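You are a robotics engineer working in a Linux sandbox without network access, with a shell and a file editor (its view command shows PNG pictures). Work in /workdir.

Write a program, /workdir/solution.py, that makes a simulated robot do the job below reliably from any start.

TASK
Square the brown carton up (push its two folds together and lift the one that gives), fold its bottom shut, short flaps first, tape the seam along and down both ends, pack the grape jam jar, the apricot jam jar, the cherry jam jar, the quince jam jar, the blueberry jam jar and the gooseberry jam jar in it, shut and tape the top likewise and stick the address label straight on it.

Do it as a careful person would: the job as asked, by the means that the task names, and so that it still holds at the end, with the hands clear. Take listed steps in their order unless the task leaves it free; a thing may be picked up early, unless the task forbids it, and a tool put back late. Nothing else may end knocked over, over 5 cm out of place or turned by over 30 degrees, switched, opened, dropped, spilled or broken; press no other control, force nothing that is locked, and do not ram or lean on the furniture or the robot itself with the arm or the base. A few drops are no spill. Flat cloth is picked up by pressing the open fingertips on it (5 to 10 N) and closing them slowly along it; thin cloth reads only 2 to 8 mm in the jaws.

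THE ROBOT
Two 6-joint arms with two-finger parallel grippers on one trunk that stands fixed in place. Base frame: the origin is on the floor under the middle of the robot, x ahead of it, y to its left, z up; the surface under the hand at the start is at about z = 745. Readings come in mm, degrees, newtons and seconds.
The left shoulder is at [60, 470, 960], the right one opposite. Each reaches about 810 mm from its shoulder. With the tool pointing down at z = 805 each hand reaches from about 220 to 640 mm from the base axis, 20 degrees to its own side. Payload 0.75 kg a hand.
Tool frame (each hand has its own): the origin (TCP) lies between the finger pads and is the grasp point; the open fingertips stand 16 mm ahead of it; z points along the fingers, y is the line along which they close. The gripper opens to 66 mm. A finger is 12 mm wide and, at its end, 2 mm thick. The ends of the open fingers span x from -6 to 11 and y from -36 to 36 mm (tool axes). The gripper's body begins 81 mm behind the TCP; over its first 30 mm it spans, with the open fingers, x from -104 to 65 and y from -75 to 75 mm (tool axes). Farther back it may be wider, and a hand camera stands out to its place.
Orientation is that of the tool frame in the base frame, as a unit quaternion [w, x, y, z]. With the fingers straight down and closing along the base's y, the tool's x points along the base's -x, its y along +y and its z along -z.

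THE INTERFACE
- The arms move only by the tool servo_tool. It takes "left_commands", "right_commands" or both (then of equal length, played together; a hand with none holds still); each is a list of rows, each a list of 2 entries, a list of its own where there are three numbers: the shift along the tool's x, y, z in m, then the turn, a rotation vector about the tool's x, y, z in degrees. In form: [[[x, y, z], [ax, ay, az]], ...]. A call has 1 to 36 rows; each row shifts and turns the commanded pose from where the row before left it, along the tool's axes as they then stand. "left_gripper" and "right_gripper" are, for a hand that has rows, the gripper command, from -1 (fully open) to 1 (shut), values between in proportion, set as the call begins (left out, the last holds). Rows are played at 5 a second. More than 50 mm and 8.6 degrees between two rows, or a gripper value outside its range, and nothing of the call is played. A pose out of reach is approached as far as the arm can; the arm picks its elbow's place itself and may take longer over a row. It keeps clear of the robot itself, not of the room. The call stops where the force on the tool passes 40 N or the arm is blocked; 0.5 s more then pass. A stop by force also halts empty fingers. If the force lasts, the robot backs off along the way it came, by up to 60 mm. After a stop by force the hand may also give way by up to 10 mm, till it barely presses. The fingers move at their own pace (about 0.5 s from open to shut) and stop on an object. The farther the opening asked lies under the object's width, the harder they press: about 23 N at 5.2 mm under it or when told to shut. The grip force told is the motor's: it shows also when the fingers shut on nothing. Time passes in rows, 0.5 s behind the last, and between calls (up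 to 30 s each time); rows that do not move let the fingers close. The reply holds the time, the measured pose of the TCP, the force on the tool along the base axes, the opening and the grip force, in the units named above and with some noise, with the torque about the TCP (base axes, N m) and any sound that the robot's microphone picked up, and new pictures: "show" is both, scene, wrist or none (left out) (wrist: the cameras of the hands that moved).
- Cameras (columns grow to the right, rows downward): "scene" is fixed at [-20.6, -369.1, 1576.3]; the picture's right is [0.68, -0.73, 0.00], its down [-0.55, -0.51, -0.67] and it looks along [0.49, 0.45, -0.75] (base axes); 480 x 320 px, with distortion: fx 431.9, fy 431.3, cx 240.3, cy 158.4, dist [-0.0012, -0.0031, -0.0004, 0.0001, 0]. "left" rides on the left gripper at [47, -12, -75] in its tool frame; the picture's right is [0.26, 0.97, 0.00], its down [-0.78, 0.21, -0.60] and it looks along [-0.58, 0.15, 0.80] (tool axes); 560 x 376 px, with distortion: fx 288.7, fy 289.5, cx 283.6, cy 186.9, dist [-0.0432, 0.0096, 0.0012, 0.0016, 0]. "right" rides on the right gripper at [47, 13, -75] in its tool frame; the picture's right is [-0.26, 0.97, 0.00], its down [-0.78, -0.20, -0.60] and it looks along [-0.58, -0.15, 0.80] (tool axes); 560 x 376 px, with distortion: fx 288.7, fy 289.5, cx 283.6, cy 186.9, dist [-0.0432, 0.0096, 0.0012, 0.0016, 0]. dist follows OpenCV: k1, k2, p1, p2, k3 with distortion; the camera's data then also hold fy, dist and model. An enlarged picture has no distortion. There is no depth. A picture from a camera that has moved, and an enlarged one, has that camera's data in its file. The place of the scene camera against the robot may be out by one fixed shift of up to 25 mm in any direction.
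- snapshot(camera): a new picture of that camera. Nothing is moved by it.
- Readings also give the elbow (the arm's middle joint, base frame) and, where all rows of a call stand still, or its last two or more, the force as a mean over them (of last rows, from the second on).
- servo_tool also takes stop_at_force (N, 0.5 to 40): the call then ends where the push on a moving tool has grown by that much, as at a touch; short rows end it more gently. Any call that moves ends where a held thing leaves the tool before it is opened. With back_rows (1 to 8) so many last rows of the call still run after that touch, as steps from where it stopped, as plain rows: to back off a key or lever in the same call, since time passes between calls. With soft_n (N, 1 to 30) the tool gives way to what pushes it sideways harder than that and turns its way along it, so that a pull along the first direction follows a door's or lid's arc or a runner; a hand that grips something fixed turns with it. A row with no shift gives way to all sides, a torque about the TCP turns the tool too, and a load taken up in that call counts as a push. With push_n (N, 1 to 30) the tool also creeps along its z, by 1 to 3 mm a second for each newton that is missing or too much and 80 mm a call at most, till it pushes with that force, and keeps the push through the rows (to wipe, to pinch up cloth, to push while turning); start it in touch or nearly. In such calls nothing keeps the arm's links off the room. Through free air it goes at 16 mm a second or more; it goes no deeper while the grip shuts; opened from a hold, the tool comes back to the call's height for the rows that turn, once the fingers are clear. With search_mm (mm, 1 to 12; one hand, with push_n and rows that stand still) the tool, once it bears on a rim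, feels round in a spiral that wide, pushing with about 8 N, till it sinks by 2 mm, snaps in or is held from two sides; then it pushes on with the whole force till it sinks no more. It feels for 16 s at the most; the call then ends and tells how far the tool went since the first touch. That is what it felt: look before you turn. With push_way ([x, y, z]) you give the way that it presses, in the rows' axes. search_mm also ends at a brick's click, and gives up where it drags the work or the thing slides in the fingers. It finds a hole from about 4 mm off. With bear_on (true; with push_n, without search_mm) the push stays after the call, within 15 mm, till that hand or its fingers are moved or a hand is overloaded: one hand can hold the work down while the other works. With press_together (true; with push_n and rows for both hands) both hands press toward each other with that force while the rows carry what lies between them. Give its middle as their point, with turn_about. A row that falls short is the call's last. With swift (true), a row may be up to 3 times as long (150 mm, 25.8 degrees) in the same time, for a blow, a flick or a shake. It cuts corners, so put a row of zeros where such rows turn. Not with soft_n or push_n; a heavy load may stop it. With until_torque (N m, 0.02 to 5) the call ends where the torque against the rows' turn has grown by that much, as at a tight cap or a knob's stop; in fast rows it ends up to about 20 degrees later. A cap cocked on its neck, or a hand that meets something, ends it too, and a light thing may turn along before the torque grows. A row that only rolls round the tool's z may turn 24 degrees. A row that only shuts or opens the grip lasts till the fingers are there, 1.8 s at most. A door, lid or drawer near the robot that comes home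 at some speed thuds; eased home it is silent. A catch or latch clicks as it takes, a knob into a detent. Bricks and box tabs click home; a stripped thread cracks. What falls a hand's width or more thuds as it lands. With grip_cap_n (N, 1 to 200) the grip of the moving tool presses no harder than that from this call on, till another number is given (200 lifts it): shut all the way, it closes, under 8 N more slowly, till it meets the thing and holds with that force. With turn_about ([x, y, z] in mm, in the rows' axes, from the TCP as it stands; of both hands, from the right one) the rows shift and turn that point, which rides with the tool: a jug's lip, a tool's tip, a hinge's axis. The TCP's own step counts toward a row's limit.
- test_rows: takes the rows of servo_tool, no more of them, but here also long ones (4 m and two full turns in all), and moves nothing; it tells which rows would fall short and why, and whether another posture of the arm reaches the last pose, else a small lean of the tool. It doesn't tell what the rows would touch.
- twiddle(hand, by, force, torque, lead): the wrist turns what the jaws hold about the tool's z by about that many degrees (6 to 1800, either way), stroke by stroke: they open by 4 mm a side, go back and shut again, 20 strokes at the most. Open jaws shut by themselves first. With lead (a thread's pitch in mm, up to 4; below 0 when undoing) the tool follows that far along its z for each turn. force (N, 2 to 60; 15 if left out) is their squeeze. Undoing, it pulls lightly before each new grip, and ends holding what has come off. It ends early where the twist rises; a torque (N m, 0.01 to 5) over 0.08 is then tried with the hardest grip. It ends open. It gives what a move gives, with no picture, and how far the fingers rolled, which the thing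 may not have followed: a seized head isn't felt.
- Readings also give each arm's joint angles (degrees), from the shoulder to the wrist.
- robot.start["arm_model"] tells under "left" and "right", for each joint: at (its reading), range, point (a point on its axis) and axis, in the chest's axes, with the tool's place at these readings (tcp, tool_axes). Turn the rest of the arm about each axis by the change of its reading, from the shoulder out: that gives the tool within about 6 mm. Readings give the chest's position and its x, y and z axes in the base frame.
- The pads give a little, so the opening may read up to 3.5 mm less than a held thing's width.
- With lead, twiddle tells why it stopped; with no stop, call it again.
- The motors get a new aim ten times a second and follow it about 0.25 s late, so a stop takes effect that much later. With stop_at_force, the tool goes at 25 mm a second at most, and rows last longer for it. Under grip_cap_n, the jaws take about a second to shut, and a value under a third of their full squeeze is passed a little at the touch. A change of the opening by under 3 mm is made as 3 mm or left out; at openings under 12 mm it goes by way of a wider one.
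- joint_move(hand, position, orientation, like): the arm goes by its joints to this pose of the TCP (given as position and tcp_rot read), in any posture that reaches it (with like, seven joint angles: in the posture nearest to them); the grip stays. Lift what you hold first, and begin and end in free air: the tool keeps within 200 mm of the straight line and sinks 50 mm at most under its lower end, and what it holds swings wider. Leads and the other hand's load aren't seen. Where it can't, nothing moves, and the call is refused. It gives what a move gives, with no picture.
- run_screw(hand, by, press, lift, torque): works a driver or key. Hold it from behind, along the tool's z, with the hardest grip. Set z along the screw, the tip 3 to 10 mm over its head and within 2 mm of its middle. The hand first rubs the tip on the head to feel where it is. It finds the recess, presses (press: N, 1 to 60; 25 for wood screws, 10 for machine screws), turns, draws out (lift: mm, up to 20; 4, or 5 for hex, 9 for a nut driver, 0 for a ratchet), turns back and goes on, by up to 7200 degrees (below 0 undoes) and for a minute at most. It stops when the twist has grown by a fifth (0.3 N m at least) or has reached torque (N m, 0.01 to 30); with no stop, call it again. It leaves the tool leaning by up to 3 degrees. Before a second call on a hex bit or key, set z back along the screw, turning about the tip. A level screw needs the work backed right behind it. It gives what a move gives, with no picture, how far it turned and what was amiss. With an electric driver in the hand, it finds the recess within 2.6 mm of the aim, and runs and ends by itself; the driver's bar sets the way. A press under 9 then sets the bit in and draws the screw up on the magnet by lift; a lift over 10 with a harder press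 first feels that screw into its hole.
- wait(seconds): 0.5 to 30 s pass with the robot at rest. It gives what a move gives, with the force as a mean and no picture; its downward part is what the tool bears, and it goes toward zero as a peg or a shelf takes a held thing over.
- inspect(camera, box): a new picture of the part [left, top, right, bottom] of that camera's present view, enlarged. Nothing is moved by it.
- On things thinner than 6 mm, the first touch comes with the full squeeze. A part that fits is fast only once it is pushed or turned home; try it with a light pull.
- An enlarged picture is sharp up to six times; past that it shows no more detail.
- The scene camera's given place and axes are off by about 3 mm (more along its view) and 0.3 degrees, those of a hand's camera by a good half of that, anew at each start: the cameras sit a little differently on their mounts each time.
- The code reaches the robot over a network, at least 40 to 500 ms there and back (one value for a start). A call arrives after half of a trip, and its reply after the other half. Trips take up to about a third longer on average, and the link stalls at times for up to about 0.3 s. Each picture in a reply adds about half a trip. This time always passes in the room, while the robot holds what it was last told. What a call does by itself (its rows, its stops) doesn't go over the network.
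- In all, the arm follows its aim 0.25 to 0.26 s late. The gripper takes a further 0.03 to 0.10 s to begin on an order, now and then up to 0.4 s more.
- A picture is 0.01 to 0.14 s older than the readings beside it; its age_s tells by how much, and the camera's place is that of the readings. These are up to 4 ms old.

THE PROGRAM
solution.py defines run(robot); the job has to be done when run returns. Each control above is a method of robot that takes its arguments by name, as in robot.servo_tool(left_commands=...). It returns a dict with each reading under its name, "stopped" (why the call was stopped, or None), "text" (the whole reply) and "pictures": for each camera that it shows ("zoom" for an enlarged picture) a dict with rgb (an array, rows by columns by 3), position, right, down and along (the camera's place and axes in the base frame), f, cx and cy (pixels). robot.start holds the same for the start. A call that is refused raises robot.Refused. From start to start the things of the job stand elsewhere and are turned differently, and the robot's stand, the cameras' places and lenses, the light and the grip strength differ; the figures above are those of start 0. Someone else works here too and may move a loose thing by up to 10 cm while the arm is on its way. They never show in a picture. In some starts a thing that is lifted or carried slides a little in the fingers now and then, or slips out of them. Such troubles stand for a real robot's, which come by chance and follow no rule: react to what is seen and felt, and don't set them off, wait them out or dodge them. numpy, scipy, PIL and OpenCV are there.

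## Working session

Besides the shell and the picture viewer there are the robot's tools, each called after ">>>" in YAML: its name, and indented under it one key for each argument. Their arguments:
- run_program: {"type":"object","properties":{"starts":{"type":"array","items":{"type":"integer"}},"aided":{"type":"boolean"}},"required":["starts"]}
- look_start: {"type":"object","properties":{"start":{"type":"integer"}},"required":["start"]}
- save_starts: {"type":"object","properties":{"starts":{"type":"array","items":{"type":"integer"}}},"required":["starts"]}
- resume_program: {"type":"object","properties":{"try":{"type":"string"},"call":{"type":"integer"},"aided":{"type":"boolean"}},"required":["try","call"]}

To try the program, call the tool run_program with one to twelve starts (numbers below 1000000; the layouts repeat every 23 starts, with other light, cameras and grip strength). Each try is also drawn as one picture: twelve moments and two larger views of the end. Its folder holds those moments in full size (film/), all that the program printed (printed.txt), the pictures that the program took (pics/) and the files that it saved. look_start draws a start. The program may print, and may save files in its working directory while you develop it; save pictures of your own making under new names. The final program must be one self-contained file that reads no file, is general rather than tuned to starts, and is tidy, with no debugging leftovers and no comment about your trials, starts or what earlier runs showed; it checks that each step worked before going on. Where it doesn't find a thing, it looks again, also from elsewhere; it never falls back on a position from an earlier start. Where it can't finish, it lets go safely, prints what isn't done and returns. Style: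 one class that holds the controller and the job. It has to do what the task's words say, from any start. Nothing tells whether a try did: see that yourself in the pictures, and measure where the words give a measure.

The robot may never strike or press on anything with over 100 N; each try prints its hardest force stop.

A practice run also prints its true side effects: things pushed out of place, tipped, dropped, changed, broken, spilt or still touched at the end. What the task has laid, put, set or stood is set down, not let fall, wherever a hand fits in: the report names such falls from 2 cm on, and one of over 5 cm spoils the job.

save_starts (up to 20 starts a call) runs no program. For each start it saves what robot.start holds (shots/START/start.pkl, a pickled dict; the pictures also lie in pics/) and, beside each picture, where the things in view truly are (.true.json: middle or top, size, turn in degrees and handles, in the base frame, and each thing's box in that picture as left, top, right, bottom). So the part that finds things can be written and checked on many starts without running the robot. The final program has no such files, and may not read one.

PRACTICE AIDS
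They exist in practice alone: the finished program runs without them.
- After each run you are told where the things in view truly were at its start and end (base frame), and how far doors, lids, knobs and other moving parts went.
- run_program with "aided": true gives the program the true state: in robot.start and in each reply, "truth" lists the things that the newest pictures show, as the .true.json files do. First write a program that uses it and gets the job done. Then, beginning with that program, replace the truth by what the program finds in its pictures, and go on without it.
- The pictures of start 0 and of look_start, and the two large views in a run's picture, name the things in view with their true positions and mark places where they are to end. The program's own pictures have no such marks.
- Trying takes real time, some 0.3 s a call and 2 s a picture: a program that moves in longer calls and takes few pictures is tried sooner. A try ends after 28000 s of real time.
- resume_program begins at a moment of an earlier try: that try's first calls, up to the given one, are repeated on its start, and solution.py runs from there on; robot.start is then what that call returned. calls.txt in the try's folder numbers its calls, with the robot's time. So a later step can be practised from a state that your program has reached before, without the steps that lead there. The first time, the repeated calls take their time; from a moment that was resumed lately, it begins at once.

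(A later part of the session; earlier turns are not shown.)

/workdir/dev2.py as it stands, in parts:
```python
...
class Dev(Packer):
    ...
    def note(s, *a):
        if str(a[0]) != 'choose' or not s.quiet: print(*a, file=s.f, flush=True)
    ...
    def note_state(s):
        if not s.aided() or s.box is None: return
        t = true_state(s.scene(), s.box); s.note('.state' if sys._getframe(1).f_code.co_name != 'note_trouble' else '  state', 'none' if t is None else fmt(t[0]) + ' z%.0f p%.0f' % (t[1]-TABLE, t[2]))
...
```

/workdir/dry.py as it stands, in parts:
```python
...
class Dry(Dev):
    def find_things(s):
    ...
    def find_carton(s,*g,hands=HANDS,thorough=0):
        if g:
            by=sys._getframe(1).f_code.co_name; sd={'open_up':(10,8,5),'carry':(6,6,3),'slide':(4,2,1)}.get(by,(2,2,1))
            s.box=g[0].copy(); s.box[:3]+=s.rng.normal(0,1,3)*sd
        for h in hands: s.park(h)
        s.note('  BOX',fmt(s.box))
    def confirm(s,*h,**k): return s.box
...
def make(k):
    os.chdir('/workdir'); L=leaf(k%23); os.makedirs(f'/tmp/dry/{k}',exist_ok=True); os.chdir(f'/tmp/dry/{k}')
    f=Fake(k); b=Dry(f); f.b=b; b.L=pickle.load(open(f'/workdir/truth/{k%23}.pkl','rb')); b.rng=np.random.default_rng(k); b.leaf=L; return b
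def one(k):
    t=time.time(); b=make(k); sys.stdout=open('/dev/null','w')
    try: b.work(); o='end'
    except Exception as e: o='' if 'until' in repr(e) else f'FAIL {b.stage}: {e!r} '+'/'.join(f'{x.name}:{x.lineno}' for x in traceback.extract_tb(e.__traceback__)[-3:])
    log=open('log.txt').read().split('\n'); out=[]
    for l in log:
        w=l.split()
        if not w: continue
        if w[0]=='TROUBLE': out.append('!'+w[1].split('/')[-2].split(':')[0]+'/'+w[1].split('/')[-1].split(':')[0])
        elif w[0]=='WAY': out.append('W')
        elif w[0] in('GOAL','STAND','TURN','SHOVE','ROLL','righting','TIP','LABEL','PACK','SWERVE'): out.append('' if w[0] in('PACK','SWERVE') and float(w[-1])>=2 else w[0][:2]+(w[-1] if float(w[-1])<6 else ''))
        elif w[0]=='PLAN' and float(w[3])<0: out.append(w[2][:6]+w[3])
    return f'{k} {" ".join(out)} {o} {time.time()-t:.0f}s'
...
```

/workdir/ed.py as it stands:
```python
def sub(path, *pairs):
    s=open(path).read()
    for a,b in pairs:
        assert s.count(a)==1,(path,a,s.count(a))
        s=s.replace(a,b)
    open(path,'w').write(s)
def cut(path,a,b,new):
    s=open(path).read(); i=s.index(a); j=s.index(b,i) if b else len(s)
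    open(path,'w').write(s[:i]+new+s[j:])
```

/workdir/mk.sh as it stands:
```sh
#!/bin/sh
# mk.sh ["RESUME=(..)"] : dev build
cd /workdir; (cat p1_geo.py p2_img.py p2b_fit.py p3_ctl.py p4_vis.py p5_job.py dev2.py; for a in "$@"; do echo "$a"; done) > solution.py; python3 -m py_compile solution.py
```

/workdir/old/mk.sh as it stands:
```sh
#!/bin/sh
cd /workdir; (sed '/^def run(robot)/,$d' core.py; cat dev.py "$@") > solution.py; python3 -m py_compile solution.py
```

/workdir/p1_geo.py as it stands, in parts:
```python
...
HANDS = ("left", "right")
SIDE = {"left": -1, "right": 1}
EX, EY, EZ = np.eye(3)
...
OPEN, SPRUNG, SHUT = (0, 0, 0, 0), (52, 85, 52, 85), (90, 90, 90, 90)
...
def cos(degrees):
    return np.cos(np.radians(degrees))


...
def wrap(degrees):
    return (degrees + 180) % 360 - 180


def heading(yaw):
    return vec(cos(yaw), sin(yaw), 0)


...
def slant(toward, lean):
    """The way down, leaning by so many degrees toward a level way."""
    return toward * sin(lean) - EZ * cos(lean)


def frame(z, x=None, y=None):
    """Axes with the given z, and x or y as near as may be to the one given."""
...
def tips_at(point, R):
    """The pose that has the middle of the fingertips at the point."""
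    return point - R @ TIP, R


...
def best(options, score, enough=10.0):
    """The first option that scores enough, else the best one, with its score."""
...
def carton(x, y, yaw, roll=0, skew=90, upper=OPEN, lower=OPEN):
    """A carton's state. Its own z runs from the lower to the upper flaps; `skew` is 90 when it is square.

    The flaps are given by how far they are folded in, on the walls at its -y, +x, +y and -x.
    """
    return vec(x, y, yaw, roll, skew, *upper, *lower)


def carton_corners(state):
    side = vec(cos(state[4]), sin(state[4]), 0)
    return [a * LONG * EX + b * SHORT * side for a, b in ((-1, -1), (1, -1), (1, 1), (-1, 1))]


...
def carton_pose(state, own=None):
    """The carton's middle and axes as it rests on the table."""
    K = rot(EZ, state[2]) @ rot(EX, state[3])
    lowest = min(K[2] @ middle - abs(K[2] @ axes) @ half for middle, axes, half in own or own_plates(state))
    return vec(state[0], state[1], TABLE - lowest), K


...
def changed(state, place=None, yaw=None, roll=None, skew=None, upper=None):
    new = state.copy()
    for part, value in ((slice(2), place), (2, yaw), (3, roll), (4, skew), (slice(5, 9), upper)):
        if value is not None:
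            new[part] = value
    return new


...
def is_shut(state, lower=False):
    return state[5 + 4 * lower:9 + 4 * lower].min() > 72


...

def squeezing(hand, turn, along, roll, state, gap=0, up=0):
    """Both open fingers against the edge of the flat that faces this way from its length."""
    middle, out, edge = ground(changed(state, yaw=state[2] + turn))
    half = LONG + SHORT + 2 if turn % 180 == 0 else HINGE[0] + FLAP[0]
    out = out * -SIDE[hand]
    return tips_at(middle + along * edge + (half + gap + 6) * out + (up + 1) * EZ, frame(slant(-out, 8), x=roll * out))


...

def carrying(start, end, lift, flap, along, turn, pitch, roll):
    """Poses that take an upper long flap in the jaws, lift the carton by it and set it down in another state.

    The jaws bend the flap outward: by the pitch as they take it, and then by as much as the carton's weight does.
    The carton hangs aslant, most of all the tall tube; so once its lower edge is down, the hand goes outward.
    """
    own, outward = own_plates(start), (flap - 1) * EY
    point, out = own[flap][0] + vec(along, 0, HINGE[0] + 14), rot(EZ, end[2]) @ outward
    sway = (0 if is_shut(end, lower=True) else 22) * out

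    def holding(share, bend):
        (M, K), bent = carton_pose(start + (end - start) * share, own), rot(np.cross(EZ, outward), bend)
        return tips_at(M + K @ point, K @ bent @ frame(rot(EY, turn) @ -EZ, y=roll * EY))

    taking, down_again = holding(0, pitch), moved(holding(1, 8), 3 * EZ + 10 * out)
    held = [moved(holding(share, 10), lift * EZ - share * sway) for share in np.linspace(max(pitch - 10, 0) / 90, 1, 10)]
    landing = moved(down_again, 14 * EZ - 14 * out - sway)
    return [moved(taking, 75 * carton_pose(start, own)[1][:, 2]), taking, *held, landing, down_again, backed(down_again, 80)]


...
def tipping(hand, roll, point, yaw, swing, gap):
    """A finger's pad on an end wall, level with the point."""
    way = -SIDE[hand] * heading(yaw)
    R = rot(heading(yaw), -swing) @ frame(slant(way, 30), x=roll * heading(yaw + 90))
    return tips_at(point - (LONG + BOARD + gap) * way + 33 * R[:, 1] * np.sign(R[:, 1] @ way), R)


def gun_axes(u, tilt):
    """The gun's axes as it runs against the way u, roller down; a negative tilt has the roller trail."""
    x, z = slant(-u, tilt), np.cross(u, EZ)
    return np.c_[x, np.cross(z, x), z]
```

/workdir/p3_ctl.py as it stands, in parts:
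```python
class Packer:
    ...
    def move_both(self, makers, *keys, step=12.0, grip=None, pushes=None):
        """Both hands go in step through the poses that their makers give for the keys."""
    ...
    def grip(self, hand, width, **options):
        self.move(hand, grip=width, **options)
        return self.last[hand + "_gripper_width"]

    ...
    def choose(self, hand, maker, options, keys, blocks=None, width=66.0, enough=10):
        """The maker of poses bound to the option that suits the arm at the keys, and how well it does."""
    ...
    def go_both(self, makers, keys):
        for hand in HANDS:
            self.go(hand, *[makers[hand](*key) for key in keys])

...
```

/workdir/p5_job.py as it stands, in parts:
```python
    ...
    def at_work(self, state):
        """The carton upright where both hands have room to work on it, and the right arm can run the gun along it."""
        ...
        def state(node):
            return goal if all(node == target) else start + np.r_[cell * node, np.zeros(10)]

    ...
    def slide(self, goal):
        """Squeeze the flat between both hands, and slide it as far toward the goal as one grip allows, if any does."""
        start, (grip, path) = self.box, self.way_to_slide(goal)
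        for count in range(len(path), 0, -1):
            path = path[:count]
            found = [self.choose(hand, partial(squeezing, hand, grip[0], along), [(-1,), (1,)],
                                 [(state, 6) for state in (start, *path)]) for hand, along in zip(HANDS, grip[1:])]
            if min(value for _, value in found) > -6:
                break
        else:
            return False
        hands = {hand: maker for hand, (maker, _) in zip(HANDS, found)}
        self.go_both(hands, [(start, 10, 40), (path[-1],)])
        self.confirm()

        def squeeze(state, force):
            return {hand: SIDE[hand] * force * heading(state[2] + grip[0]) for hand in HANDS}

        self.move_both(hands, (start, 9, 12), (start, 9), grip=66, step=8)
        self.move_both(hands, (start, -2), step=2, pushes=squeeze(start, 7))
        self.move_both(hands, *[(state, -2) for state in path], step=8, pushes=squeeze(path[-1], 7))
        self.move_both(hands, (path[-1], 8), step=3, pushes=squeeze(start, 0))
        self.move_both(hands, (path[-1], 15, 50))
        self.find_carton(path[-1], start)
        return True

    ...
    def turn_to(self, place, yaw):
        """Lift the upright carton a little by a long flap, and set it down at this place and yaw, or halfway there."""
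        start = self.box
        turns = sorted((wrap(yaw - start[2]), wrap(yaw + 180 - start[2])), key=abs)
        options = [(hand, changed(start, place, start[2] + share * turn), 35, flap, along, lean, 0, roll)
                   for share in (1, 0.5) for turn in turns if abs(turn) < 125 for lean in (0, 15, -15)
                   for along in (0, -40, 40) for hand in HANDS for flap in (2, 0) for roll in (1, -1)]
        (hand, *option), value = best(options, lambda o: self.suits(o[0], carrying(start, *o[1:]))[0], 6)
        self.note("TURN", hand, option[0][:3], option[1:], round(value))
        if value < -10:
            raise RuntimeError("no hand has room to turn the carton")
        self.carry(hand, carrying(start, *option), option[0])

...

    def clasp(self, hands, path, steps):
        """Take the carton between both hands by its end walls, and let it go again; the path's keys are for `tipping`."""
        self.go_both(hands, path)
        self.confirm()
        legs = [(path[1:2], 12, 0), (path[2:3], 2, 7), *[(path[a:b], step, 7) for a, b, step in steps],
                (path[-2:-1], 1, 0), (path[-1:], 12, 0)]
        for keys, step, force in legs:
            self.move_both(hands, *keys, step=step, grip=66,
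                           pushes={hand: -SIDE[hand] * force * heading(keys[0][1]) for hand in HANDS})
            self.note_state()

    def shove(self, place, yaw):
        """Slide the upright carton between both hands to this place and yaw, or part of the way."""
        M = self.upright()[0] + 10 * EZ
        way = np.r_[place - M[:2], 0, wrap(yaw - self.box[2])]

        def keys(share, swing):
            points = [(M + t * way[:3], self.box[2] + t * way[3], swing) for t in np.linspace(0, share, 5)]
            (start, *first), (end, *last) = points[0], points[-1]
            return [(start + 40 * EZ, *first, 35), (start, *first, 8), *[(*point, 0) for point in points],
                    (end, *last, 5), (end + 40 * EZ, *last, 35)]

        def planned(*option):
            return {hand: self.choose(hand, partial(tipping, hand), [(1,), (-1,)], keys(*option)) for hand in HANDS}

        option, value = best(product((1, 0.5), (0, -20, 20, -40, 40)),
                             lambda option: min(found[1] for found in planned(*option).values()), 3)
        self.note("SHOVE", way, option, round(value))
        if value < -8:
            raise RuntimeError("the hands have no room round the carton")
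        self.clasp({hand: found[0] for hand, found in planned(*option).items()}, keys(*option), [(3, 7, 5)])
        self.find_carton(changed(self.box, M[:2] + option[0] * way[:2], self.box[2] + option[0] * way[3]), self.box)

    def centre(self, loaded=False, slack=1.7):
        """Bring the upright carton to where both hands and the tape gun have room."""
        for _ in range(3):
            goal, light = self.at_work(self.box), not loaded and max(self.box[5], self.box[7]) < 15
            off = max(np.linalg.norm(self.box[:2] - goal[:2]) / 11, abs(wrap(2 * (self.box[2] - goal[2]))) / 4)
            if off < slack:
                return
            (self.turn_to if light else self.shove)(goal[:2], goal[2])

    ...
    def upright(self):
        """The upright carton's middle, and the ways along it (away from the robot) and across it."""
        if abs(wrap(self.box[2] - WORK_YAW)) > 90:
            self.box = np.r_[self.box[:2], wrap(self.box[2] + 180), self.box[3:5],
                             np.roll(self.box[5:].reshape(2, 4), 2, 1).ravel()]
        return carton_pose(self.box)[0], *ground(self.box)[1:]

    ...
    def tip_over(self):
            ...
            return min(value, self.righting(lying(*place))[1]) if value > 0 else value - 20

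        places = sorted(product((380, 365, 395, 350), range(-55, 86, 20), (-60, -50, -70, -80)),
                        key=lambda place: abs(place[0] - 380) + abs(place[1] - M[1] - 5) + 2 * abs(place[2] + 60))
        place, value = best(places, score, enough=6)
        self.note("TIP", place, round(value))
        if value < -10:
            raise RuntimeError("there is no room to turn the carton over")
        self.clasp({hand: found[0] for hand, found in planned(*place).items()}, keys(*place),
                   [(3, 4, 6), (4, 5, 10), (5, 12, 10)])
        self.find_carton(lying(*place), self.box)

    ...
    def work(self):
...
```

```bash
cd /workdir && python3 - <<'E'
from ed import *
sub('p1_geo.py',('''def carrying(start, end''','''def cornering(hand, quarter, lean, state, gap=0, up=0):
    """The open jaws round a corner of the upright carton, halfway up its walls."""
    (M, K), out = carton_pose(state), SIDE[hand] * heading(state[2] - 45 + quarter)
    corner = max((K @ corner for corner in carton_corners(state)), key=out.dot)
    R = frame(slant(-out, lean), x=-EZ)
    return tips_at(M + corner + (gap - 28) * out + up * EZ + 6 * R[:, 0], R)


def carrying(start, end'''))
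cut('p5_job.py','    def clasp(self','    def centre(self','''    def shove(self, place, yaw):
        """Cage two opposite corners of the upright carton, and slide it to this place and yaw, or part of the way."""
        self.upright()
        start, way = self.box, changed(self.box, place, yaw) - self.box

        def keys(share):
            states = [start + part * way for part in np.linspace(0, share, 5)]
            return [(start, 55, 40), (start, 14), *zip(states), (states[-1], 14), (states[-1], 55, 40)]

        def planned(share, quarter):
            return {hand: self.choose(hand, partial(cornering, hand, quarter), [(55,), (45,), (65,)], keys(share))
                    for hand in HANDS}

        option, value = best(product((1, 0.5, 0.25), (0, -90, 90)),
                             lambda option: min(found[1] for found in planned(*option).values()), 0)
        self.note("SHOVE", way[:3], option, round(value))
        if value < -8:
            raise RuntimeError("the hands have no room round the carton")
        hands, path = {hand: found[0] for hand, found in planned(*option).items()}, keys(option[0])
        self.go_both(hands, path)
        self.confirm()
        self.move_both(hands, path[1], grip=66)
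        self.note_state()
        self.move_both(hands, *path[2:-1], step=4)
        self.note_state()
        self.move_both(hands, path[-1])
        self.find_carton(path[-1][0], start)

''')
sub('p5_job.py',('''        self.clasp({hand: found[0] for hand, found in planned(*place).items()}, keys(*place),
                   [(3, 4, 6), (4, 5, 10), (5, 12, 10)])
''','''        hands, path = {hand: found[0] for hand, found in planned(*place).items()}, keys(*place)
        self.go_both(hands, path)
        self.confirm()
        for leg, step, force in ((path[1:2], 12, 0), (path[2:3], 2, 7), (path[3:4], 6, 7), (path[4:5], 10, 7),
                                 (path[5:-2], 10, 7), (path[-2:-1], 1, 0), (path[-1:], 12, 0)):
            self.move_both(hands, *leg, step=step, grip=66,
                           pushes={hand: -SIDE[hand] * force * heading(leg[0][1]) for hand in HANDS})
            self.note_state()
'''))
E
grep -n "def shove" -A32 p5_job.py | head -40; cat ed.py; grep -vE "^\." runs/129_start237/log.txt | sed -n 1,60p | cut -c1-170
```

```text
267:    def shove(self, place, yaw):
268-        """Cage two opposite corners of the upright carton, and slide it to this place and yaw, or part of the way."""
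269-        self.upright()
270-        start, way = self.box, changed(self.box, place, yaw) - self.box
271-
272-        def keys(share):
273-            states = [start + part * way for part in np.linspace(0, share, 5)]
274-            return [(start, 55, 40), (start, 14), *zip(states), (states[-1], 14), (states[-1], 55, 40)]
275-
276-        def planned(share, quarter):
277-            return {hand: self.choose(hand, partial(cornering, hand, quarter), [(55,), (45,), (65,)], keys(share))
278-                    for hand in HANDS}
279-
280-        option, value = best(product((1, 0.5, 0.25), (0, -90, 90)),
281-                             lambda option: min(found[1] for found in planned(*option).values()), 0)
282-        self.note("SHOVE", way[:3], option, round(value))
283-        if value < -8:
284-            raise RuntimeError("the hands have no room round the carton")
285-        hands, path = {hand: found[0] for hand, found in planned(*option).items()}, keys(option[0])
286-        self.go_both(hands, path)
287-        self.confirm()
288-        self.move_both(hands, path[1], grip=66)
289-        self.note_state()
290-        self.move_both(hands, *path[2:-1], step=4)
291-        self.note_state()
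292-        self.move_both(hands, path[-1])
293-        self.find_carton(path[-1][0], start)
294-
295-    def centre(self, loaded=False, slack=1.7):
296-        """Bring the upright carton to where both hands and the tape gun have room."""
297-        for _ in range(3):
298-            goal, light = self.at_work(self.box), not loaded and max(self.box[5], self.box[7]) < 15
299-            off = max(np.linalg.norm(self.box[:2] - goal[:2]) / 11, abs(wrap(2 * (self.box[2] - goal[2]))) / 4)
def sub(path, *pairs):
    s=open(path).read()
    for a,b in pairs:
        assert s.count(a)==1,(path,a,s.count(a))
        s=s.replace(a,b)
    open(path,'w').write(s)
def cut(path,a,b,new):
    s=open(path).read(); i=s.index(a); j=s.index(b,i) if b else len(s)
    open(path,'w').write(s[:i]+new+s[j:])
== 0 finding the things
MARK 0 call 0 t0 cpu0 mb98
calibrated 2730 1.59 [[-1.17, 0.26, 0.12, 1.77, -0.18, -0.98, -1.39, -0.21, 1.27, -0.07, -0.12, 0.01, 0.48, -0.01], [-0.73, 0.0, 0.32, 2.2, -0.77, -2.61, 0.83, 0.11, -0.1
calibrated 2730 0.48 [[-0.66, 0.11, -0.14, 1.91, 0.08, -1.15, -0.59, 0.85, -0.71, -0.08, -0.18, -0.0, -0.06, 0.02], [-0.7, -0.02, 0.4, 2.22, -0.78, -2.64, 1.7, -0.06, 0.2
  BOX 461 43 y-23.2 r90 k3.1 [0 0 0 0|0 0 0 0] 0.89/203
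== 1 squaring the carton up
MARK 1 call 48 t67 cpu29 mb246
GOAL [367.4  49.8   5. ] 9
WAY 73 10 [([367.0, 50.0, 5.0], (90, -2, -2))]
  BOX 370 49 y4.8 r90 k2.0 [0 0 0 0|0 0 0 0] 0.86/231
GOAL [367.4  49.8   5. ] 9
PIN 1 (-80, 47, 0, 1)
table -1.0
landed 3.4
  BOX 351 51 y4.9 r90 k39.8 [27 2 -1 -2|-0 2 2 4] 0.79/331
STAND [360.   40.   73.7] 24
  BOX 372 41 y71.2 r0 k50.3 [1 -1 -1 -0|0 1 1 1] 0.88/423
  BOX 411 82 y50.8 r0 k59.3 [1 3 1 -1|2 1 1 0] 0.88/361
  BOX 406 86 y33.8 r0 k98.7 [1 6 0 -1|2 1 0 0] 0.91/335
TURN left [335.   10.  -35.5] [35, 2, 0, 0, 0, 1] 54
  BOX 327 18 y-35.6 r0 k90.7 [1 2 -0 -5|2 2 2 -1] 0.85/377
TURN left [335.   10.  -35.5] [35, 2, 0, 0, 0, 1] 49
  BOX 336 12 y-35.7 r0 k90.1 [1 1 -0 -6|1 3 2 -1] 0.87/392
== 2 shutting and taping its bottom
MARK 2 call 172 t369 cpu51 mb247
  BOX 337 12 y-35.6 r0 k90.0 [1 2 -0 -6|1 3 2 -1] 0.87/391
ROLL ('right', 0, -10, 1) 1
  BOX 337 7 y-32.9 r0 k87.8 [-5 24 0 -3|2 4 2 -1] 0.85/406
ROLL ('right', 15, 10, -1) 1
  BOX 339 8 y-32.6 r0 k87.8 [-1 23 1 22|1 4 3 -0] 0.88/432
  BOX 327 16 y-33.6 r0 k88.2 [-4 55 -0 53|1 4 3 0] 0.86/404
LONG [-0.5  1.7  0.1] 2.4
  BOX 327 16 y-34.2 r0 k93.1 [90 90 90 90|1 4 3 0] 0.78/200
MARK shut1 call 257 t555 cpu64 mb247
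SWERVE (-13, -2) 1
TROUBLE take_gun:1993/move:1083/play:1079/check:1048 stopped in row 5 (right hand): the held thing left the tool; the commanded pose is now the measured one call 268
  seat [46.7 -8.5 35. ] 0.42 
SWERVE (-13, -2) 1
  seat [48.2 -3.9 37.3] 0.38 
SWERVE (-13, -2) 1
NO RIP
NO RIP
NO RIP
TROUBLE wrapped:2667/close_end:2136/tape_end:2142/run_tape:2064 the tape doesn't stick to the carton call 306
  seat [47.6 -3.  38.1] 0.34 
  seat [46.4 -4.3 37.7] 0.43 
  BOX 299 31 y-36.5 r0 k91.6 [90 90 90 90|1 4 3 0] 0.71/678
  BOX 299 31 y-37.2 r0 k92.0 [48 88 54 88|2 4 2 -0] 0.81/387
SHOVE [ 35.5 -20.8   0.    1.7] (1, -20) 30
  BOX 345 31 y-52.9 r0 k90.8 [48 86 48 87|2 3 2 -0] 0.82/503
SHOVE [-10.  -20.7   0.   17.4] (1, -20) 46
  BOX 347 -14 y-27.4 r0 k90.2 [51 86 46 87|2 4 2 1] 0.85/481
SHOVE [-11.6  23.8   0.   -8.1] (1, -20) 46
TROUBLE shove:1756/clasp:1729/confirm:1462/check_place:1454 the carton isn't where it was call 369
  BOX 322 -32 y-13.5 r0 k90.1 [50 88 51 88|3 4 2 1] 0.83/974
  BOX 321 -32 y-13.4 r0 k90.8 [49 87 52 87|2 5 2 1] 0.83/460
SHOVE [ 13.6  41.8   0.  -22.1] (1, -20) 32
  BOX 335 33 y-58.8 r0 k91.1 [48 87 48 85|1 3 4 -1] 0.79/520
SHOVE [  0.4 -22.7   0.   23.3] (1, -20) 45
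  BOX 341 44 y-55.1 r0 k91.2 [48 86 47 87|1 3 4 -1] 0.80/510
```

```bash
cd /workdir && python3 - <<'E'
from ed import *
sub('p5_job.py',('''        start, way = self.box, changed(self.box, place, yaw) - self.box
''','''        start = self.box
        way = changed(start, place, start[2] + wrap(yaw - start[2])) - start
'''))
sub('dev2.py',("    try: b.work(); ","    try: globals().get('TEST', Dev.work)(b); "))
E
grep -n "SHOVE" -B6 -A3 runs/129_start237/log.txt | head -14 | cut -c1-150; grep -E "MARK" runs/129_start237/log.txt runs/129_start234/log.txt | cut -c1-80; cat > /tmp/t.py <<'E'
import sys; sys.path.insert(0,'/workdir')
from dry import *
for k in (0,5,9,15,21,7):
    b=make(k); b.find_things(); out=[]
    for lower,upper in ((OPEN,SPRUNG),(SHUT,(0,-27,0,-27))):
        for dx,dy,dyaw in ((0,0,5),(-36,21,0),(-14,-42,22),(21,24,24),(-8,-13,42),(40,0,-25),(-30,60,-20)):
            g=b.at_work(carton(335,10,-35,upper=upper,lower=lower)); b.box=g.copy(); b.box[:3]+=(dx,dy,dyaw)
            b.f=open('log.txt','w')
            try: b.shove(g[:2],g[2]); o=''
            except Exception as e: o='!'+str(e)[:20]
            l=[x for x in open('log.txt') if x.startswith('SHOVE')][0]; out.append(l[l.index(']')+1:].strip()+o)
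    print(k,' | '.join(out),flush=True)
E
./mk.sh && time python3 /tmp/t.py
```

```text
330-.326 s look:1340 |l [156 179 1160] e[0.1 2.5 -0.4] F[-1 8 -6] w66
331-.328 s park:1266 |l [289 294 1132] e[1.3 -2 0.6] F[5 -4 5] w66
332-.329 s look:1340 |r [156 -116 1162] e[0.4 -2.5 0.9] F[-1 -8 -8] w66
333-.331 s park:1266 |r [289 -294 1132] e[1.3 1.6 0.3] F[5 4 4] w66
334-  BOX 299 31 y-36.5 r0 k91.6 [90 90 90 90|1 4 3 0] 0.71/678
335-  BOX 299 31 y-37.2 r0 k92.0 [48 88 54 88|2 4 2 -0] 0.81/387
336:SHOVE [ 35.5 -20.8   0.    1.7] (1, -20) 30
337-.334 s clasp:1728 |l [199 90 948] e[1 -1.3 6.7] F[0 0 4] w66
338-.335 s clasp:1728 |r [572 -194 1203] e[-1.8 -3.8 2.5] F[-5 -6 -1] w66
339-.336 s clasp:1728 |r [387 -52 948] e[1.5 -0.8 7.3] F[-7 -7 0] w66
--
344-.342 p clasp:1733 |l [256 48 904] e[0.6 -2.2 3 ] F[0 -4 1] w66 |r [392 -46 907] e[-6.6 5.7 6.3] F[-5 -3 1] w66
345-.343 p clasp:1733 |l [231 67 941] e[-0.3 -1.2 0.1] F[0 -6 -1] w66 |r [424 -72 941] e[0.4 -2.4 -0.4] F[-3 -3 -1] w66
346-.344 s park:1266 |l [288 295 1127] e[0.3 -0.5 -4.4] F[0 -2 -5] w66
runs/129_start237/log.txt:MARK 0 call 0 t0 cpu0 mb98
runs/129_start237/log.txt:MARK 1 call 48 t67 cpu29 mb246
runs/129_start237/log.txt:MARK 2 call 172 t369 cpu51 mb247
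runs/129_start237/log.txt:MARK shut1 call 257 t555 cpu64 mb247
runs/129_start237/log.txt:MARK shut1 call 443 t954 cpu102 mb248
runs/129_start237/log.txt:MARK shut1 call 659 t1380 cpu147 mb248
runs/129_start237/log.txt:MARK 3 call 734 t1546 cpu151 mb248
runs/129_start237/log.txt:MARK 4 call 779 t1636 cpu158 mb248
runs/129_start237/log.txt:MARK 5 call 819 t1716 cpu161 mb248
runs/129_start237/log.txt:MARK 6 call 840 t1756 cpu162 mb248
runs/129_start237/log.txt:MARK 7 call 863 t1798 cpu163 mb248
runs/129_start237/log.txt:MARK 8 call 882 t1836 cpu164 mb248
runs/129_start237/log.txt:MARK 9 call 908 t1885 cpu164 mb248
runs/129_start237/log.txt:MARK 10 call 930 t1925 cpu165 mb249
runs/129_start237/log.txt:MARK shut0 call 1011 t2099 cpu176 mb249
runs/129_start237/log.txt:MARK 11 call 1081 t2264 cpu180 mb249
runs/129_start234/log.txt:MARK 0 call 0 t0 cpu0 mb98
runs/129_start234/log.txt:MARK 1 call 48 t58 cpu28 mb246
runs/129_start234/log.txt:MARK 2 call 209 t407 cpu59 mb246
runs/129_start234/log.txt:MARK shut1 call 290 t567 cpu71 mb246
runs/129_start234/log.txt:MARK 3 call 360 t718 cpu75 mb246
runs/129_start234/log.txt:MARK 4 call 405 t801 cpu84 mb246
runs/129_start234/log.txt:MARK 5 call 448 t879 cpu88 mb246
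runs/129_start234/log.txt:MARK 6 call 468 t916 cpu89 mb246
runs/129_start234/log.txt:MARK 7 call 491 t955 cpu90 mb246
runs/129_start234/log.txt:MARK 8 call 512 t992 cpu91 mb246
runs/129_start234/log.txt:MARK 9 call 530 t1025 cpu91 mb246
runs/129_start234/log.txt:MARK 10 call 549 t1058 cpu92 mb246
runs/129_start234/log.txt:MARK shut0 call 633 t1226 cpu101 mb246
runs/129_start234/log.txt:MARK 11 call 706 t1385 cpu104 mb246
0 (1, 0) 39 | (1, 0) 24 | (1, 0) 13 | (1, 0) 15 | (0.25, -90) 12 | (1, 0) 41 | (1, 0) 32 | (1, 0) 7 | (1, 0) -2 | (1, 0) -27!the hands have no ro | (1, 0) -7 | (1, 0) -36!the hands have no ro | (1, 0) -3 | (1, 0) -5
5 (1, 0) 37 | (1, 0) 37 | (1, 0) 12 | (1, 0) 15 | (1, 0) 13 | (1, 0) 37 | (1, 0) 35 | (0.25, 0) -7 | (0.5, 0) -3 | (1, 0) -20!the hands have no ro | (0.5, 0) -5 | (1, 0) -36!the hands have no ro | (0.25, 0) -7 | (1, 0) -19!the hands have no ro
9 (1, 0) 37 | (1, 0) 24 | (1, 0) 13 | (1, 0) 15 | (0.25, -90) 12 | (1, 0) 37 | (1, 0) 32 | (1, 0) -11!the hands have no ro | (0.5, 0) -2 | (1, 0) -27!the hands have no ro | (1, 0) -7 | (1, 0) -36!the hands have no ro | (0.25, 0) -3 | (0.5, 0) 15
15 (1, 0) 39 | (1, 0) 24 | (1, 0) 13 | (1, 0) 15 | (0.25, -90) 12 | (1, 0) 41 | (1, 0) 32 | (1, 0) -5 | (1, 0) -8!the hands have no ro | (1, 0) -27!the hands have no ro | (1, 0) -7 | (1, 0) -36!the hands have no ro | (1, 0) -9!the hands have no ro | (1, 0) -10!the hands have no ro
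21 (1, 0) 32 | (1, 0) 19 | (1, 0) 12 | (1, 0) 13 | (1, 0) 9 | (1, 0) 39 | (1, 0) 32 | (1, 0) -2 | (1, 0) -2 | (1, 0) -28!the hands have no ro | (1, 0) -8!the hands have no ro | (0.25, -90) -37!the hands have no ro | (0.25, 0) -8!the hands have no ro | (0.5, 0) 0
7 (1, 0) 38 | (1, 0) 24 | (1, 0) 13 | (1, 0) 15 | (0.25, -90) 12 | (1, 0) 41 | (1, 0) 32 | (1, 0) 6 | (1, 0) -2 | (1, 0) -27!the hands have no ro | (1, 0) -12!the hands have no ro | (1, 0) -36!the hands have no ro | (1, 0) 14 | (1, 0) 14
real	1m8.064s
user	1m6.996s
sys	0m0.090s
```

```bash
cd /workdir && python3 - <<'E'
from ed import *
sub('p1_geo.py',('''def cornering(hand, quarter, lean, state, gap=0, up=0):
    """The open jaws round a corner of the upright carton, halfway up its walls."""
    (M, K), out = carton_pose(state), SIDE[hand] * heading(state[2] - 45 + quarter)
    corner = max((K @ corner for corner in carton_corners(state)), key=out.dot)
    R = frame(slant(-out, lean), x=-EZ)
    return tips_at(M + corner + (gap - 28) * out + up * EZ + 6 * R[:, 0], R)


''',''),('''def gun_axes(''','''def clasping(hand, swing, roll, state, gap=0, up=0):
    """A finger's pad on the middle of an end wall of the upright carton."""
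    return tipping(hand, roll, carton_pose(state)[0] + (10 + up) * EZ, state[2], swing, gap)


def caging(hand, quarter, lean, state, gap=0, up=0):
    """The open jaws round a corner of the upright carton, halfway up its walls."""
    (M, K), out = carton_pose(state), SIDE[hand] * heading(state[2] - 45 + quarter)
    corner = max((K @ corner for corner in carton_corners(state)), key=out.dot)
    R = frame(slant(-out, lean), x=-EZ)
    return tips_at(M + corner + (gap / cos(45) - 28) * out + up * EZ + 6 * R[:, 0], R)


def gun_axes('''))
cut('p5_job.py','    def shove(self','    def centre(self','''    def shove(self, place, yaw):
        """Slide the upright carton between both hands to this place and yaw, or part of the way.

        The loose tube is caged by two corners; once an end is shut, the carton is clasped by its end walls.
        """
        self.upright()
        start, way = self.box, np.r_[place - self.box[:2], wrap(yaw - self.box[2]), np.zeros(10)]
        maker, turns, options, force = caging, (0, -90, 90), (55, 45, 65), 0
        if is_shut(start) or is_shut(start, lower=True):
            maker, turns, options, force = clasping, (0, -20, 20, -40, 40), (1, -1), 7

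        def keys(share):
            states = [start + part * way for part in np.linspace(0, share, 5)]
            return [(start, 35, 40), (start, 8), *zip(states), (states[-1], 5), (states[-1], 35, 40)]

        def planned(share, turn):
            return {hand: self.choose(hand, partial(maker, hand, turn), zip(options), keys(share)) for hand in HANDS}

        option, value = best(product((1, 0.5, 0.25), turns), lambda o: min(found[1] for found in planned(*o).values()), 3)
        self.note("SHOVE", way[:3], maker.__name__, option, round(value))
        if value < -8:
            raise RuntimeError("the hands have no room round the carton")
        hands, path = {hand: found[0] for hand, found in planned(*option).items()}, keys(option[0])
        self.go_both(hands, path)
        self.confirm()
        for leg, step, push in ((path[1:2], 12, 0), (path[2:3], 2, force), (path[3:-2], 5, force),
                                (path[-2:-1], 1, 0), (path[-1:], 12, 0)):
            self.move_both(hands, *leg, step=step, grip=66, pushes=inward(leg[-1][0][2], push))
            self.note_state()
        self.find_carton(path[-1][0], start)

''')
sub('p5_job.py',('''            self.move_both(hands, *leg, step=step, grip=66,
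                           pushes={hand: -SIDE[hand] * force * heading(leg[0][1]) for hand in HANDS})
''','''            self.move_both(hands, *leg, step=step, grip=66, pushes=inward(leg[0][1], force))
'''),('''
        def squeeze(state, force):
            return {hand: SIDE[hand] * force * heading(state[2] + grip[0]) for hand in HANDS}

''',''),("pushes=squeeze(start, 7))","pushes=inward(start[2] + grip[0] + 180, 7))"),("pushes=squeeze(path[-1], 7))","pushes=inward(path[-1][2] + grip[0] + 180, 7))"),("pushes=squeeze(start, 0))","pushes=inward(0, 0))"))
sub('p1_geo.py',('''def squeezing(''','''def inward(yaw, force):
    """The pushes of both hands toward each other; the left one's is along the yaw."""
    return {hand: -SIDE[hand] * force * heading(yaw) for hand in HANDS}


def squeezing('''))
E
sed -n '/def slide/,/def open_up/p' p5_job.py | tail -14
cat > /tmp/test_shove.py <<'E'
def TEST(b):
    g=b.at_work(b.box); b.note('GOAL',g[:3]); b.shove(g[:2],g[2])
    for d in ((10,-30,20),(0,0,0),(15,30,-22),(0,0,0)):
        b.shove(g[:2]+d[:2],g[2]+d[2])
E
./mk.sh "MAXTROUBLE=3" "RESUME=('129_start237',2)" "AT=(333,(299,31,-37.2,0,92,(48,88,54,88)))" "$(cat /tmp/test_shove.py)"; sed -n '330,336p' runs/129_start237/calls.txt | cut -c1-120
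```

```text
        else:
            return False
        hands = {hand: maker for hand, (maker, _) in zip(HANDS, found)}
        self.go_both(hands, [(start, 10, 40), (path[-1],)])
        self.confirm()
        self.move_both(hands, (start, 9, 12), (start, 9), grip=66, step=8)
        self.move_both(hands, (start, -2), step=2, pushes=inward(start[2] + grip[0] + 180, 7))
        self.move_both(hands, *[(state, -2) for state in path], step=8, pushes=inward(path[-1][2] + grip[0] + 180, 7))
        self.move_both(hands, (path[-1], 8), step=3, pushes=inward(0, 0))
        self.move_both(hands, (path[-1], 15, 50))
        self.find_carton(path[-1], start)
        return True

    def open_up(self):
330 709.2 s snapshot
331 711.3 s joint_move
332 714.1 s snapshot
333 714.5 s snapshot
334 719.5 s joint_move
335 722.0 s joint_move
336 724.5 s joint_move
```

>>> resume_program:
  try: "129_start237"
  call: 333
  aided: true

```text
start 237: the program ran to its end; ended at 898 s after 119 calls; force stops 0; side effects: none; picture: runs/131_start237/film.png
truly, at the start (base frame, mm): brown carton middle [395.0, 70.0, 747.0], turned -23.0 degrees; grape jam jar middle [443.0, 450.0, 783.0], turned -92.0 degrees; brown carton inside top [378.0, 31.0, 818.0], turned -23.0 degrees; apricot jam jar middle [427.0, 362.0, 783.0], turned -114.0 degrees; cherry jam jar middle [530.0, 435.0, 783.0], turned -80.0 degrees; quince jam jar middle [514.0, 346.0, 783.0], turned -105.0 degrees; blueberry jam jar middle [616.0, 419.0, 783.0], turned -100.0 degrees; gooseberry jam jar middle [600.0, 330.0, 783.0], turned -88.0 degrees; address label middle [519.0, -188.0, 820.0], turned -123.0 degrees; brown carton left bottom flap middle [336.0, 8.0, 753.0], turned to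 0.0 degrees (shut 90.0, open 0.0); brown carton left wall middle [367.0, 82.0, 753.0], turned to 2.0 degrees (shut 90.0, open 0.0); brown carton front bottom flap middle [362.0, -7.0, 747.0], turned to 0.0 degrees (shut 90.0, open 0.0); brown carton left top flap middle [399.0, 155.0, 753.0], turned to 0.0 degrees (shut 90.0, open 0.0); brown carton front top flap middle [428.0, 147.0, 747.0], turned to 0.0 degrees (shut 90.0, open 0.0); brown carton back bottom flap middle [490.0, -63.0, 756.0], turned to 0.0 degrees (shut 90.0, open 0.0); brown carton back wall middle [524.0, 14.0, 756.0], turned to 178.0 degrees (shut 90.0, open 0.0)
truly, at the end (base frame, mm): brown carton middle [290.0, -46.0, 864.0], turned -36.0 degrees; grape jam jar middle [443.0, 450.0, 783.0], turned -92.0 degrees; apricot jam jar middle [427.0, 362.0, 783.0], turned -114.0 degrees; cherry jam jar middle [530.0, 435.0, 783.0], turned -80.0 degrees; quince jam jar middle [514.0, 346.0, 783.0], turned -105.0 degrees; blueberry jam jar middle [616.0, 419.0, 783.0], turned -100.0 degrees; gooseberry jam jar middle [600.0, 330.0, 783.0], turned -88.0 degrees; address label middle [519.0, -188.0, 820.0], turned -123.0 degrees; brown carton back bottom flap middle [358.0, 48.0, 934.0], turned to 51.4 degrees (shut 90.0, open 0.0); brown carton left bottom flap middle [279.0, 51.0, 910.0], turned to 86.8 degrees (shut 90.0, open 0.0); brown carton front bottom flap middle [306.0, -23.0, 934.0], turned to 51.4 degrees (shut 90.0, open 0.0); brown carton left wall middle [250.0, 72.0, 864.0], turned to 89.9 degrees (shut 90.0, open 0.0); brown carton back wall middle [374.0, 70.0, 864.0], turned to 90.1 degrees (shut 90.0, open 0.0); brown carton right bottom flap middle [385.0, -27.0, 910.0],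 turned to 86.8 degrees (shut 90.0, open 0.0); brown carton right wall middle [414.0, -48.0, 864.0], turned to 89.9 degrees (shut 90.0, open 0.0); red tape gun middle [416.0, -403.0, 774.0], turned 4.0 degrees
truly, parts that move: brown carton left bottom flap turns from 90 (shut) to 0 (open) degrees: 0 at the start, -2.6 to 98.7 on the way, 86.8 at the end; brown carton left wall turns from 90 (shut) to 0 (open) degrees: 2 at the start, 2 to 135 on the way, 89.9 at the end; brown carton front bottom flap turns from 90 (shut) to 0 (open) degrees: 0 at the start, -5.6 to 90.3 on the way, 51.4 at the end; brown carton left top flap turns from 90 (shut) to 0 (open) degrees: 0 at the start, -1 to 1.3 on the way, -0.9 at the end; brown carton front top flap turns from 90 (shut) to 0 (open) degrees: 0 at the start, -0.1 to 1.8 on the way, 0.8 at the end; brown carton back bottom flap turns from 90 (shut) to 0 (open) degrees: 0 at the start, -14.6 to 90.3 on the way, 51.4 at the end; brown carton back wall turns from 90 (shut) to 0 (open) degrees: 178 at the start, 45 to 178 on the way, 90.1 at the end; brown carton back top flap turns from 90 (shut) to 0 (open) degrees: 0 at the start, -0.1 to 7.3 on the way, 0.4 at the end
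```

```bash
cd /workdir && grep -E "^(SHOVE|GOAL|  BOX|\.state|TROUBLE|EXC|END|  CONF)" runs/131_start237/log.txt | cut -c1-130
```

```text
  BOX 300 30 y-36.7 r0 k93.3 [48 86 53 87|2 2 2 -0] 0.80/392 err 3 -1 -0 0 1 -5 -3 1 -2
GOAL [335.   10.  -35.5]
SHOVE [ 34.9 -19.9   1.2] caging (1, 0) 24
.state 297 30 y-36.5 r-0 k92.3 [48 89 53 89|2 1 2 -1] z119 p-0
.state 297 30 y-36.5 r-0 k92.3 [48 89 53 89|2 1 2 -1] z119 p-0
.state 330 13 y-36.0 r-0 k89.9 [48 87 52 87|2 1 2 -1] z119 p0
.state 330 13 y-36.0 r-0 k89.9 [48 87 52 87|2 1 2 -1] z119 p0
.state 329 13 y-36.0 r0 k89.9 [52 87 52 87|2 2 2 -1] z119 p-0
  BOX 332 13 y-36.3 r0 k90.9 [47 88 53 88|2 3 2 -1] 0.82/500 err 3 -0 -0 -0 1 -5 1 1 1
SHOVE [ 12.5 -33.1  20.8] caging (1, 0) 14
.state 330 13 y-36.0 r0 k89.9 [52 87 53 87|2 1 2 -1] z119 p0
.state 330 13 y-36.0 r-0 k89.9 [47 87 52 87|2 1 2 -1] z119 p0
.state 342 -19 y-17.1 r-0 k89.9 [47 87 52 87|2 1 2 -1] z119 p0
.state 342 -19 y-17.1 r-0 k89.9 [47 87 52 87|2 1 2 -1] z119 p0
.state 342 -19 y-17.1 r0 k90.0 [52 87 52 87|2 3 2 -1] z119 p-0
  BOX 343 -19 y-16.8 r0 k91.1 [42 88 51 86|2 5 1 1] 0.85/476 err 1 0 0 -0 1 -9 1 -0 -0
SHOVE [ -7.6  28.8 -18.7] caging (1, 0) 14
.state 342 -19 y-17.1 r0 k90.0 [52 87 51 87|2 1 1 -1] z119 p-0
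.state 342 -19 y-17.1 r0 k90.0 [52 87 51 87|2 1 1 -1] z119 p-0
.state 331 2 y-27.9 r-0 k90.0 [52 87 52 87|2 1 1 1] z119 p0
.state 330 2 y-28.4 r-0 k90.0 [52 87 52 87|2 1 1 1] z119 p0
.state 330 2 y-28.4 r-0 k90.0 [52 87 52 87|2 1 1 1] z119 p0
  BOX 333 2 y-28.8 r0 k90.7 [51 88 52 87|2 5 2 -0] 0.81/489 err 2 -0 -0 -0 1 -0 1 1 0
SHOVE [ 17.4  37.7 -28.7] caging (1, 0) 33
.state 330 3 y-28.4 r-0 k90.0 [51 87 52 87|2 1 2 -1] z119 p0
.state 330 3 y-28.4 r-0 k90.0 [51 87 52 87|2 1 2 -1] z119 p0
.state 346 35 y-51.1 r-0 k90.0 [52 87 51 87|2 1 2 -0] z119 p0
.state 346 35 y-51.1 r-0 k90.0 [52 87 51 87|2 1 2 -0] z119 p0
.state 346 35 y-51.1 r-0 k90.0 [52 87 51 87|2 1 2 -0] z119 p0
  BOX 348 35 y-52.0 r0 k90.6 [50 86 53 87|1 3 2 -0] 0.80/500 err 2 -0 -1 0 1 -2 -1 2 1
SHOVE [-12.7 -25.2  16.5] caging (1, 0) 47
.state 346 35 y-51.1 r0 k90.0 [52 87 53 87|1 1 2 -1] z119 p-0
.state 346 36 y-51.1 r-0 k90.0 [50 87 51 87|1 1 2 -1] z119 p0
.state 332 12 y-36.4 r-0 k90.0 [50 87 51 87|1 1 2 -1] z119 p0
.state 332 12 y-36.1 r-0 k90.0 [50 87 51 87|1 1 2 -1] z119 p0
.state 332 12 y-36.1 r0 k90.0 [51 87 51 87|1 3 2 -1] z119 p-0
  BOX 335 12 y-36.7 r0 k90.8 [49 88 53 88|1 4 2 -0] 0.81/503 err 3 -0 -1 0 1 -2 2 1 1
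END t894 calls 452 real 207 cpu 23
```

```bash
cd /workdir && grep -nE "^(STAND|  BOX|PIN|MARK)" runs/129_start235/log.txt | head -12 | cut -c1-120; grep -n "STAND" -B4 -A12 runs/129_start235/log.txt | head -20 | cut -c1-110;  ./mk.sh "MAXTROUBLE=2" "RESUME=('129_start235',1)" "AT=(103,(352,-10,6.1,90,36.4))" "UNTIL=2"
```

```text
2:MARK 0 call 0 t0 cpu0 mb98
53:  BOX 365 -88 y-2.7 r90 k2.9 [0 0 0 0|0 0 0 0] 0.79/224
55:MARK 1 call 48 t80 cpu30 mb247
69:  BOX 369 -31 y14.0 r90 k1.8 [0 0 0 0|0 0 0 0] 0.74/240
84:  BOX 367 -11 y5.9 r90 k1.3 [0 0 0 0|0 0 0 0] 0.76/250
86:PIN 1 (-95, 36, 10, 1)
112:  BOX 352 -10 y6.1 r90 k36.4 [-1 6 -6 -4|-1 1 0 -0] 0.71/315
113:STAND [365.  -55.   57.1] 6
129:  BOX 394 -31 y159.7 r90 k31.6 [-2 0 -6 1|-2 1 1 -2] 0.78/623
141:  BOX 395 -31 y159.8 r90 k31.6 [0 1 -5 -0|-1 2 1 -3] 0.77/605
142:STAND [365.  -55.   59.1] -999
154:  BOX 395 -31 y159.7 r90 k31.3 [11 2 -6 0|-1 1 0 -3] 0.78/610
109-.99 s park:1266 |r [284 -168 853] e[-2.5 -2.4 -5.9] F[-1 0 -6] w0
110-.100 s park:1266 |r [287 -295 1127] e[-0.7 0.9 -5.1] F[-1 1 -5] w0
111-.101 p park:1268 |r [287 -296 1129] e[-1 0.1 -2.7] F[-2 1 -3] w66
112-  BOX 352 -10 y6.1 r90 k36.4 [-1 6 -6 -4|-1 1 0 -0] 0.71/315
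113:STAND [365.  -55.   57.1] 6
114-.104 s carry:1663 |r [347 -162 850] e[4 1.3 6.5] F[3 -1 3] w66
115-.conf 352 -10 y6.0 r90 k37.3 [1 4 -5 -3|-0 1 1 -0] 0.72/240
116-.107 p carry:1665 |r [334 -88 844] e[-1 0.2 0.7] F[-1 0 0] w66
117-.108 p pinch:1658 |r [335 -88 845] e[0 0 1.2] F[-2 -2 0] w3
118-.109 p carry:1668 |r [318 -52 961] e[1 1.4 2 ] F[5 7 3] w2
119-.110 p carry:1670 |r [304 -43 952] e[-0.5 3.2 7 ] F[2 3 4] w2
120-.111 p carry:1671 |r [304 -43 952] e[-0.8 2.7 5.1] F[1 6 3] w2
121-.112 p carry:1673 |r [305 -45 952] e[-0.2 1.4 4.4] F[0 1 1] w30
122-.113 p carry:1674 |r [285 -57 1022] e[0 0.4 0 ] F[1 0 -2] w30
123-.114 s park:1266 |r [290 -294 1132] e[2.5 1.8 0.6] F[6 4 6] w30
124-.115 p park:1268 |r [289 -294 1132] e[1.7 1.8 0.7] F[7 3 5] w66
125-.118 s look:1340 |l [136 16 1122] e[-0.1 3.3 1.8] F[-1 12 -7] w66
--
138-.134 s park:1266 |l [290 294 1132] e[2 -2.2 0.8] F[6 -4 5] w66
139-.135 s look:1340 |r [249 -180 1086] e[-1.2 -2.9 0.1] F[-4 -7 -5] w66
```

>>> resume_program:
  try: "129_start235"
  call: 103
  aided: true

```text
start 235: the program ran to its end; ended at 476 s after 79 calls; force stops 0; side effects: jam carton is still touched; jam carton back is still touched; jam carton left is still touched; picture: runs/132_start235/film.png
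truly, at the start (base frame, mm): grape jam jar middle [246.0, 241.0, 783.0], turned -63.0 degrees; brown carton inside top [295.0, -126.0, 818.0], turned -3.0 degrees; apricot jam jar middle [274.0, 156.0, 783.0], turned -85.0 degrees; cherry jam jar middle [329.0, 269.0, 783.0], turned -51.0 degrees; quince jam jar middle [358.0, 184.0, 783.0], turned -76.0 degrees; blueberry jam jar middle [412.0, 297.0, 783.0], turned -71.0 degrees; gooseberry jam jar middle [441.0, 212.0, 783.0], turned -59.0 degrees; address label middle [411.0, -288.0, 820.0], turned -122.0 degrees; brown carton front top flap middle [303.0, 0.0, 747.0], turned to 0.0 degrees (shut 90.0, open 0.0); brown carton left top flap middle [272.0, -2.0, 753.0], turned to 0.0 degrees (shut 90.0, open 0.0); brown carton back top flap middle [442.0, -8.0, 756.0], turned to 0.0 degrees (shut 90.0, open 0.0); brown carton left wall middle [268.0, -82.0, 753.0], turned to 2.0 degrees (shut 90.0, open 0.0); brown carton back wall middle [437.0, -92.0, 756.0], turned to 178.0 degrees (shut 90.0, open 0.0); brown carton right top flap middle [472.0, -14.0, 749.0], turned to -0.0 degrees (shut 90.0, open 0.0); brown carton left bottom flap middle [263.0, -162.0, 753.0], turned to 0.0 degrees (shut 90.0, open 0.0); brown carton front bottom flap middle [293.0, -167.0, 747.0], turned to 0.0 degrees (shut 90.0, open 0.0)
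truly, at the end (base frame, mm): brown carton middle [258.0, -222.0, 864.0], turned 85.0 degrees; grape jam jar middle [245.0, 244.0, 783.0], turned -64.0 degrees; brown carton inside top [186.0, -216.0, 906.0], turned 85.0 degrees; apricot jam jar middle [274.0, 158.0, 783.0], turned -86.0 degrees; cherry jam jar middle [329.0, 271.0, 783.0], turned -52.0 degrees; quince jam jar middle [357.0, 187.0, 783.0], turned -77.0 degrees; blueberry jam jar middle [413.0, 299.0, 783.0], turned -72.0 degrees; gooseberry jam jar middle [441.0, 213.0, 783.0], turned -60.0 degrees; address label middle [411.0, -288.0, 820.0], turned -122.0 degrees; brown carton left wall middle [228.0, -254.0, 864.0], turned to 18.8 degrees (shut 90.0, open 0.0); brown carton right wall middle [249.0, -54.0, 864.0], turned to 18.8 degrees (shut 90.0, open 0.0); brown carton left bottom flap middle [229.0, -254.0, 944.0], turned to 1.2 degrees (shut 90.0, open 0.0); brown carton right bottom flap middle [250.0, -54.0, 944.0], turned to -0.0 degrees (shut 90.0, open 0.0); brown carton back wall middle [220.0, -86.0, 864.0], turned to 161.2 degrees (shut 90.0, open 0.0); brown carton front bottom flap middle [258.0, -222.0, 948.0], turned to -0.1 degrees (shut 90.0, open 0.0); brown carton left top flap middle [228.0, -254.0, 784.0], turned to -1.2 degrees (shut 90.0, open 0.0)
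truly, parts that move: brown carton front top flap turns from 90 (shut) to 0 (open) degrees: 0 at the start, 0 to 0.5 on the way, 0.5 at the end; brown carton left top flap turns from 90 (shut) to 0 (open) degrees: 0 at the start, -1.3 to 1.2 on the way, -1.2 at the end; brown carton back top flap turns from 90 (shut) to 0 (open) degrees: 0 at the start, -0.7 to 1.5 on the way, -0.7 at the end; brown carton left wall turns from 90 (shut) to 0 (open) degrees: 2 at the start, 2 to 90 on the way, 18.8 at the end; brown carton back wall turns from 90 (shut) to 0 (open) degrees: 178 at the start, 90 to 178 on the way, 161.2 at the end; brown carton right top flap turns from 90 (shut) to 0 (open) degrees: -0 at the start, -0 to 0.9 on the way, 0.9 at the end; brown carton left bottom flap turns from 90 (shut) to 0 (open) degrees: 0 at the start, -0.6 to 10.3 on the way, 1.2 at the end; brown carton front bottom flap turns from 90 (shut) to 0 (open) degrees: 0 at the start, -4.9 to 0 on the way, -0.1 at the end
Trouble: stopped in row 6 (left hand): the held thing left the tool; the commanded pose is now the measured one
Trouble: stopped in row 9 (right hand): the held thing left the tool; the commanded pose is now the measured one
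EXC squaring the carton up KeyError('enough')
```

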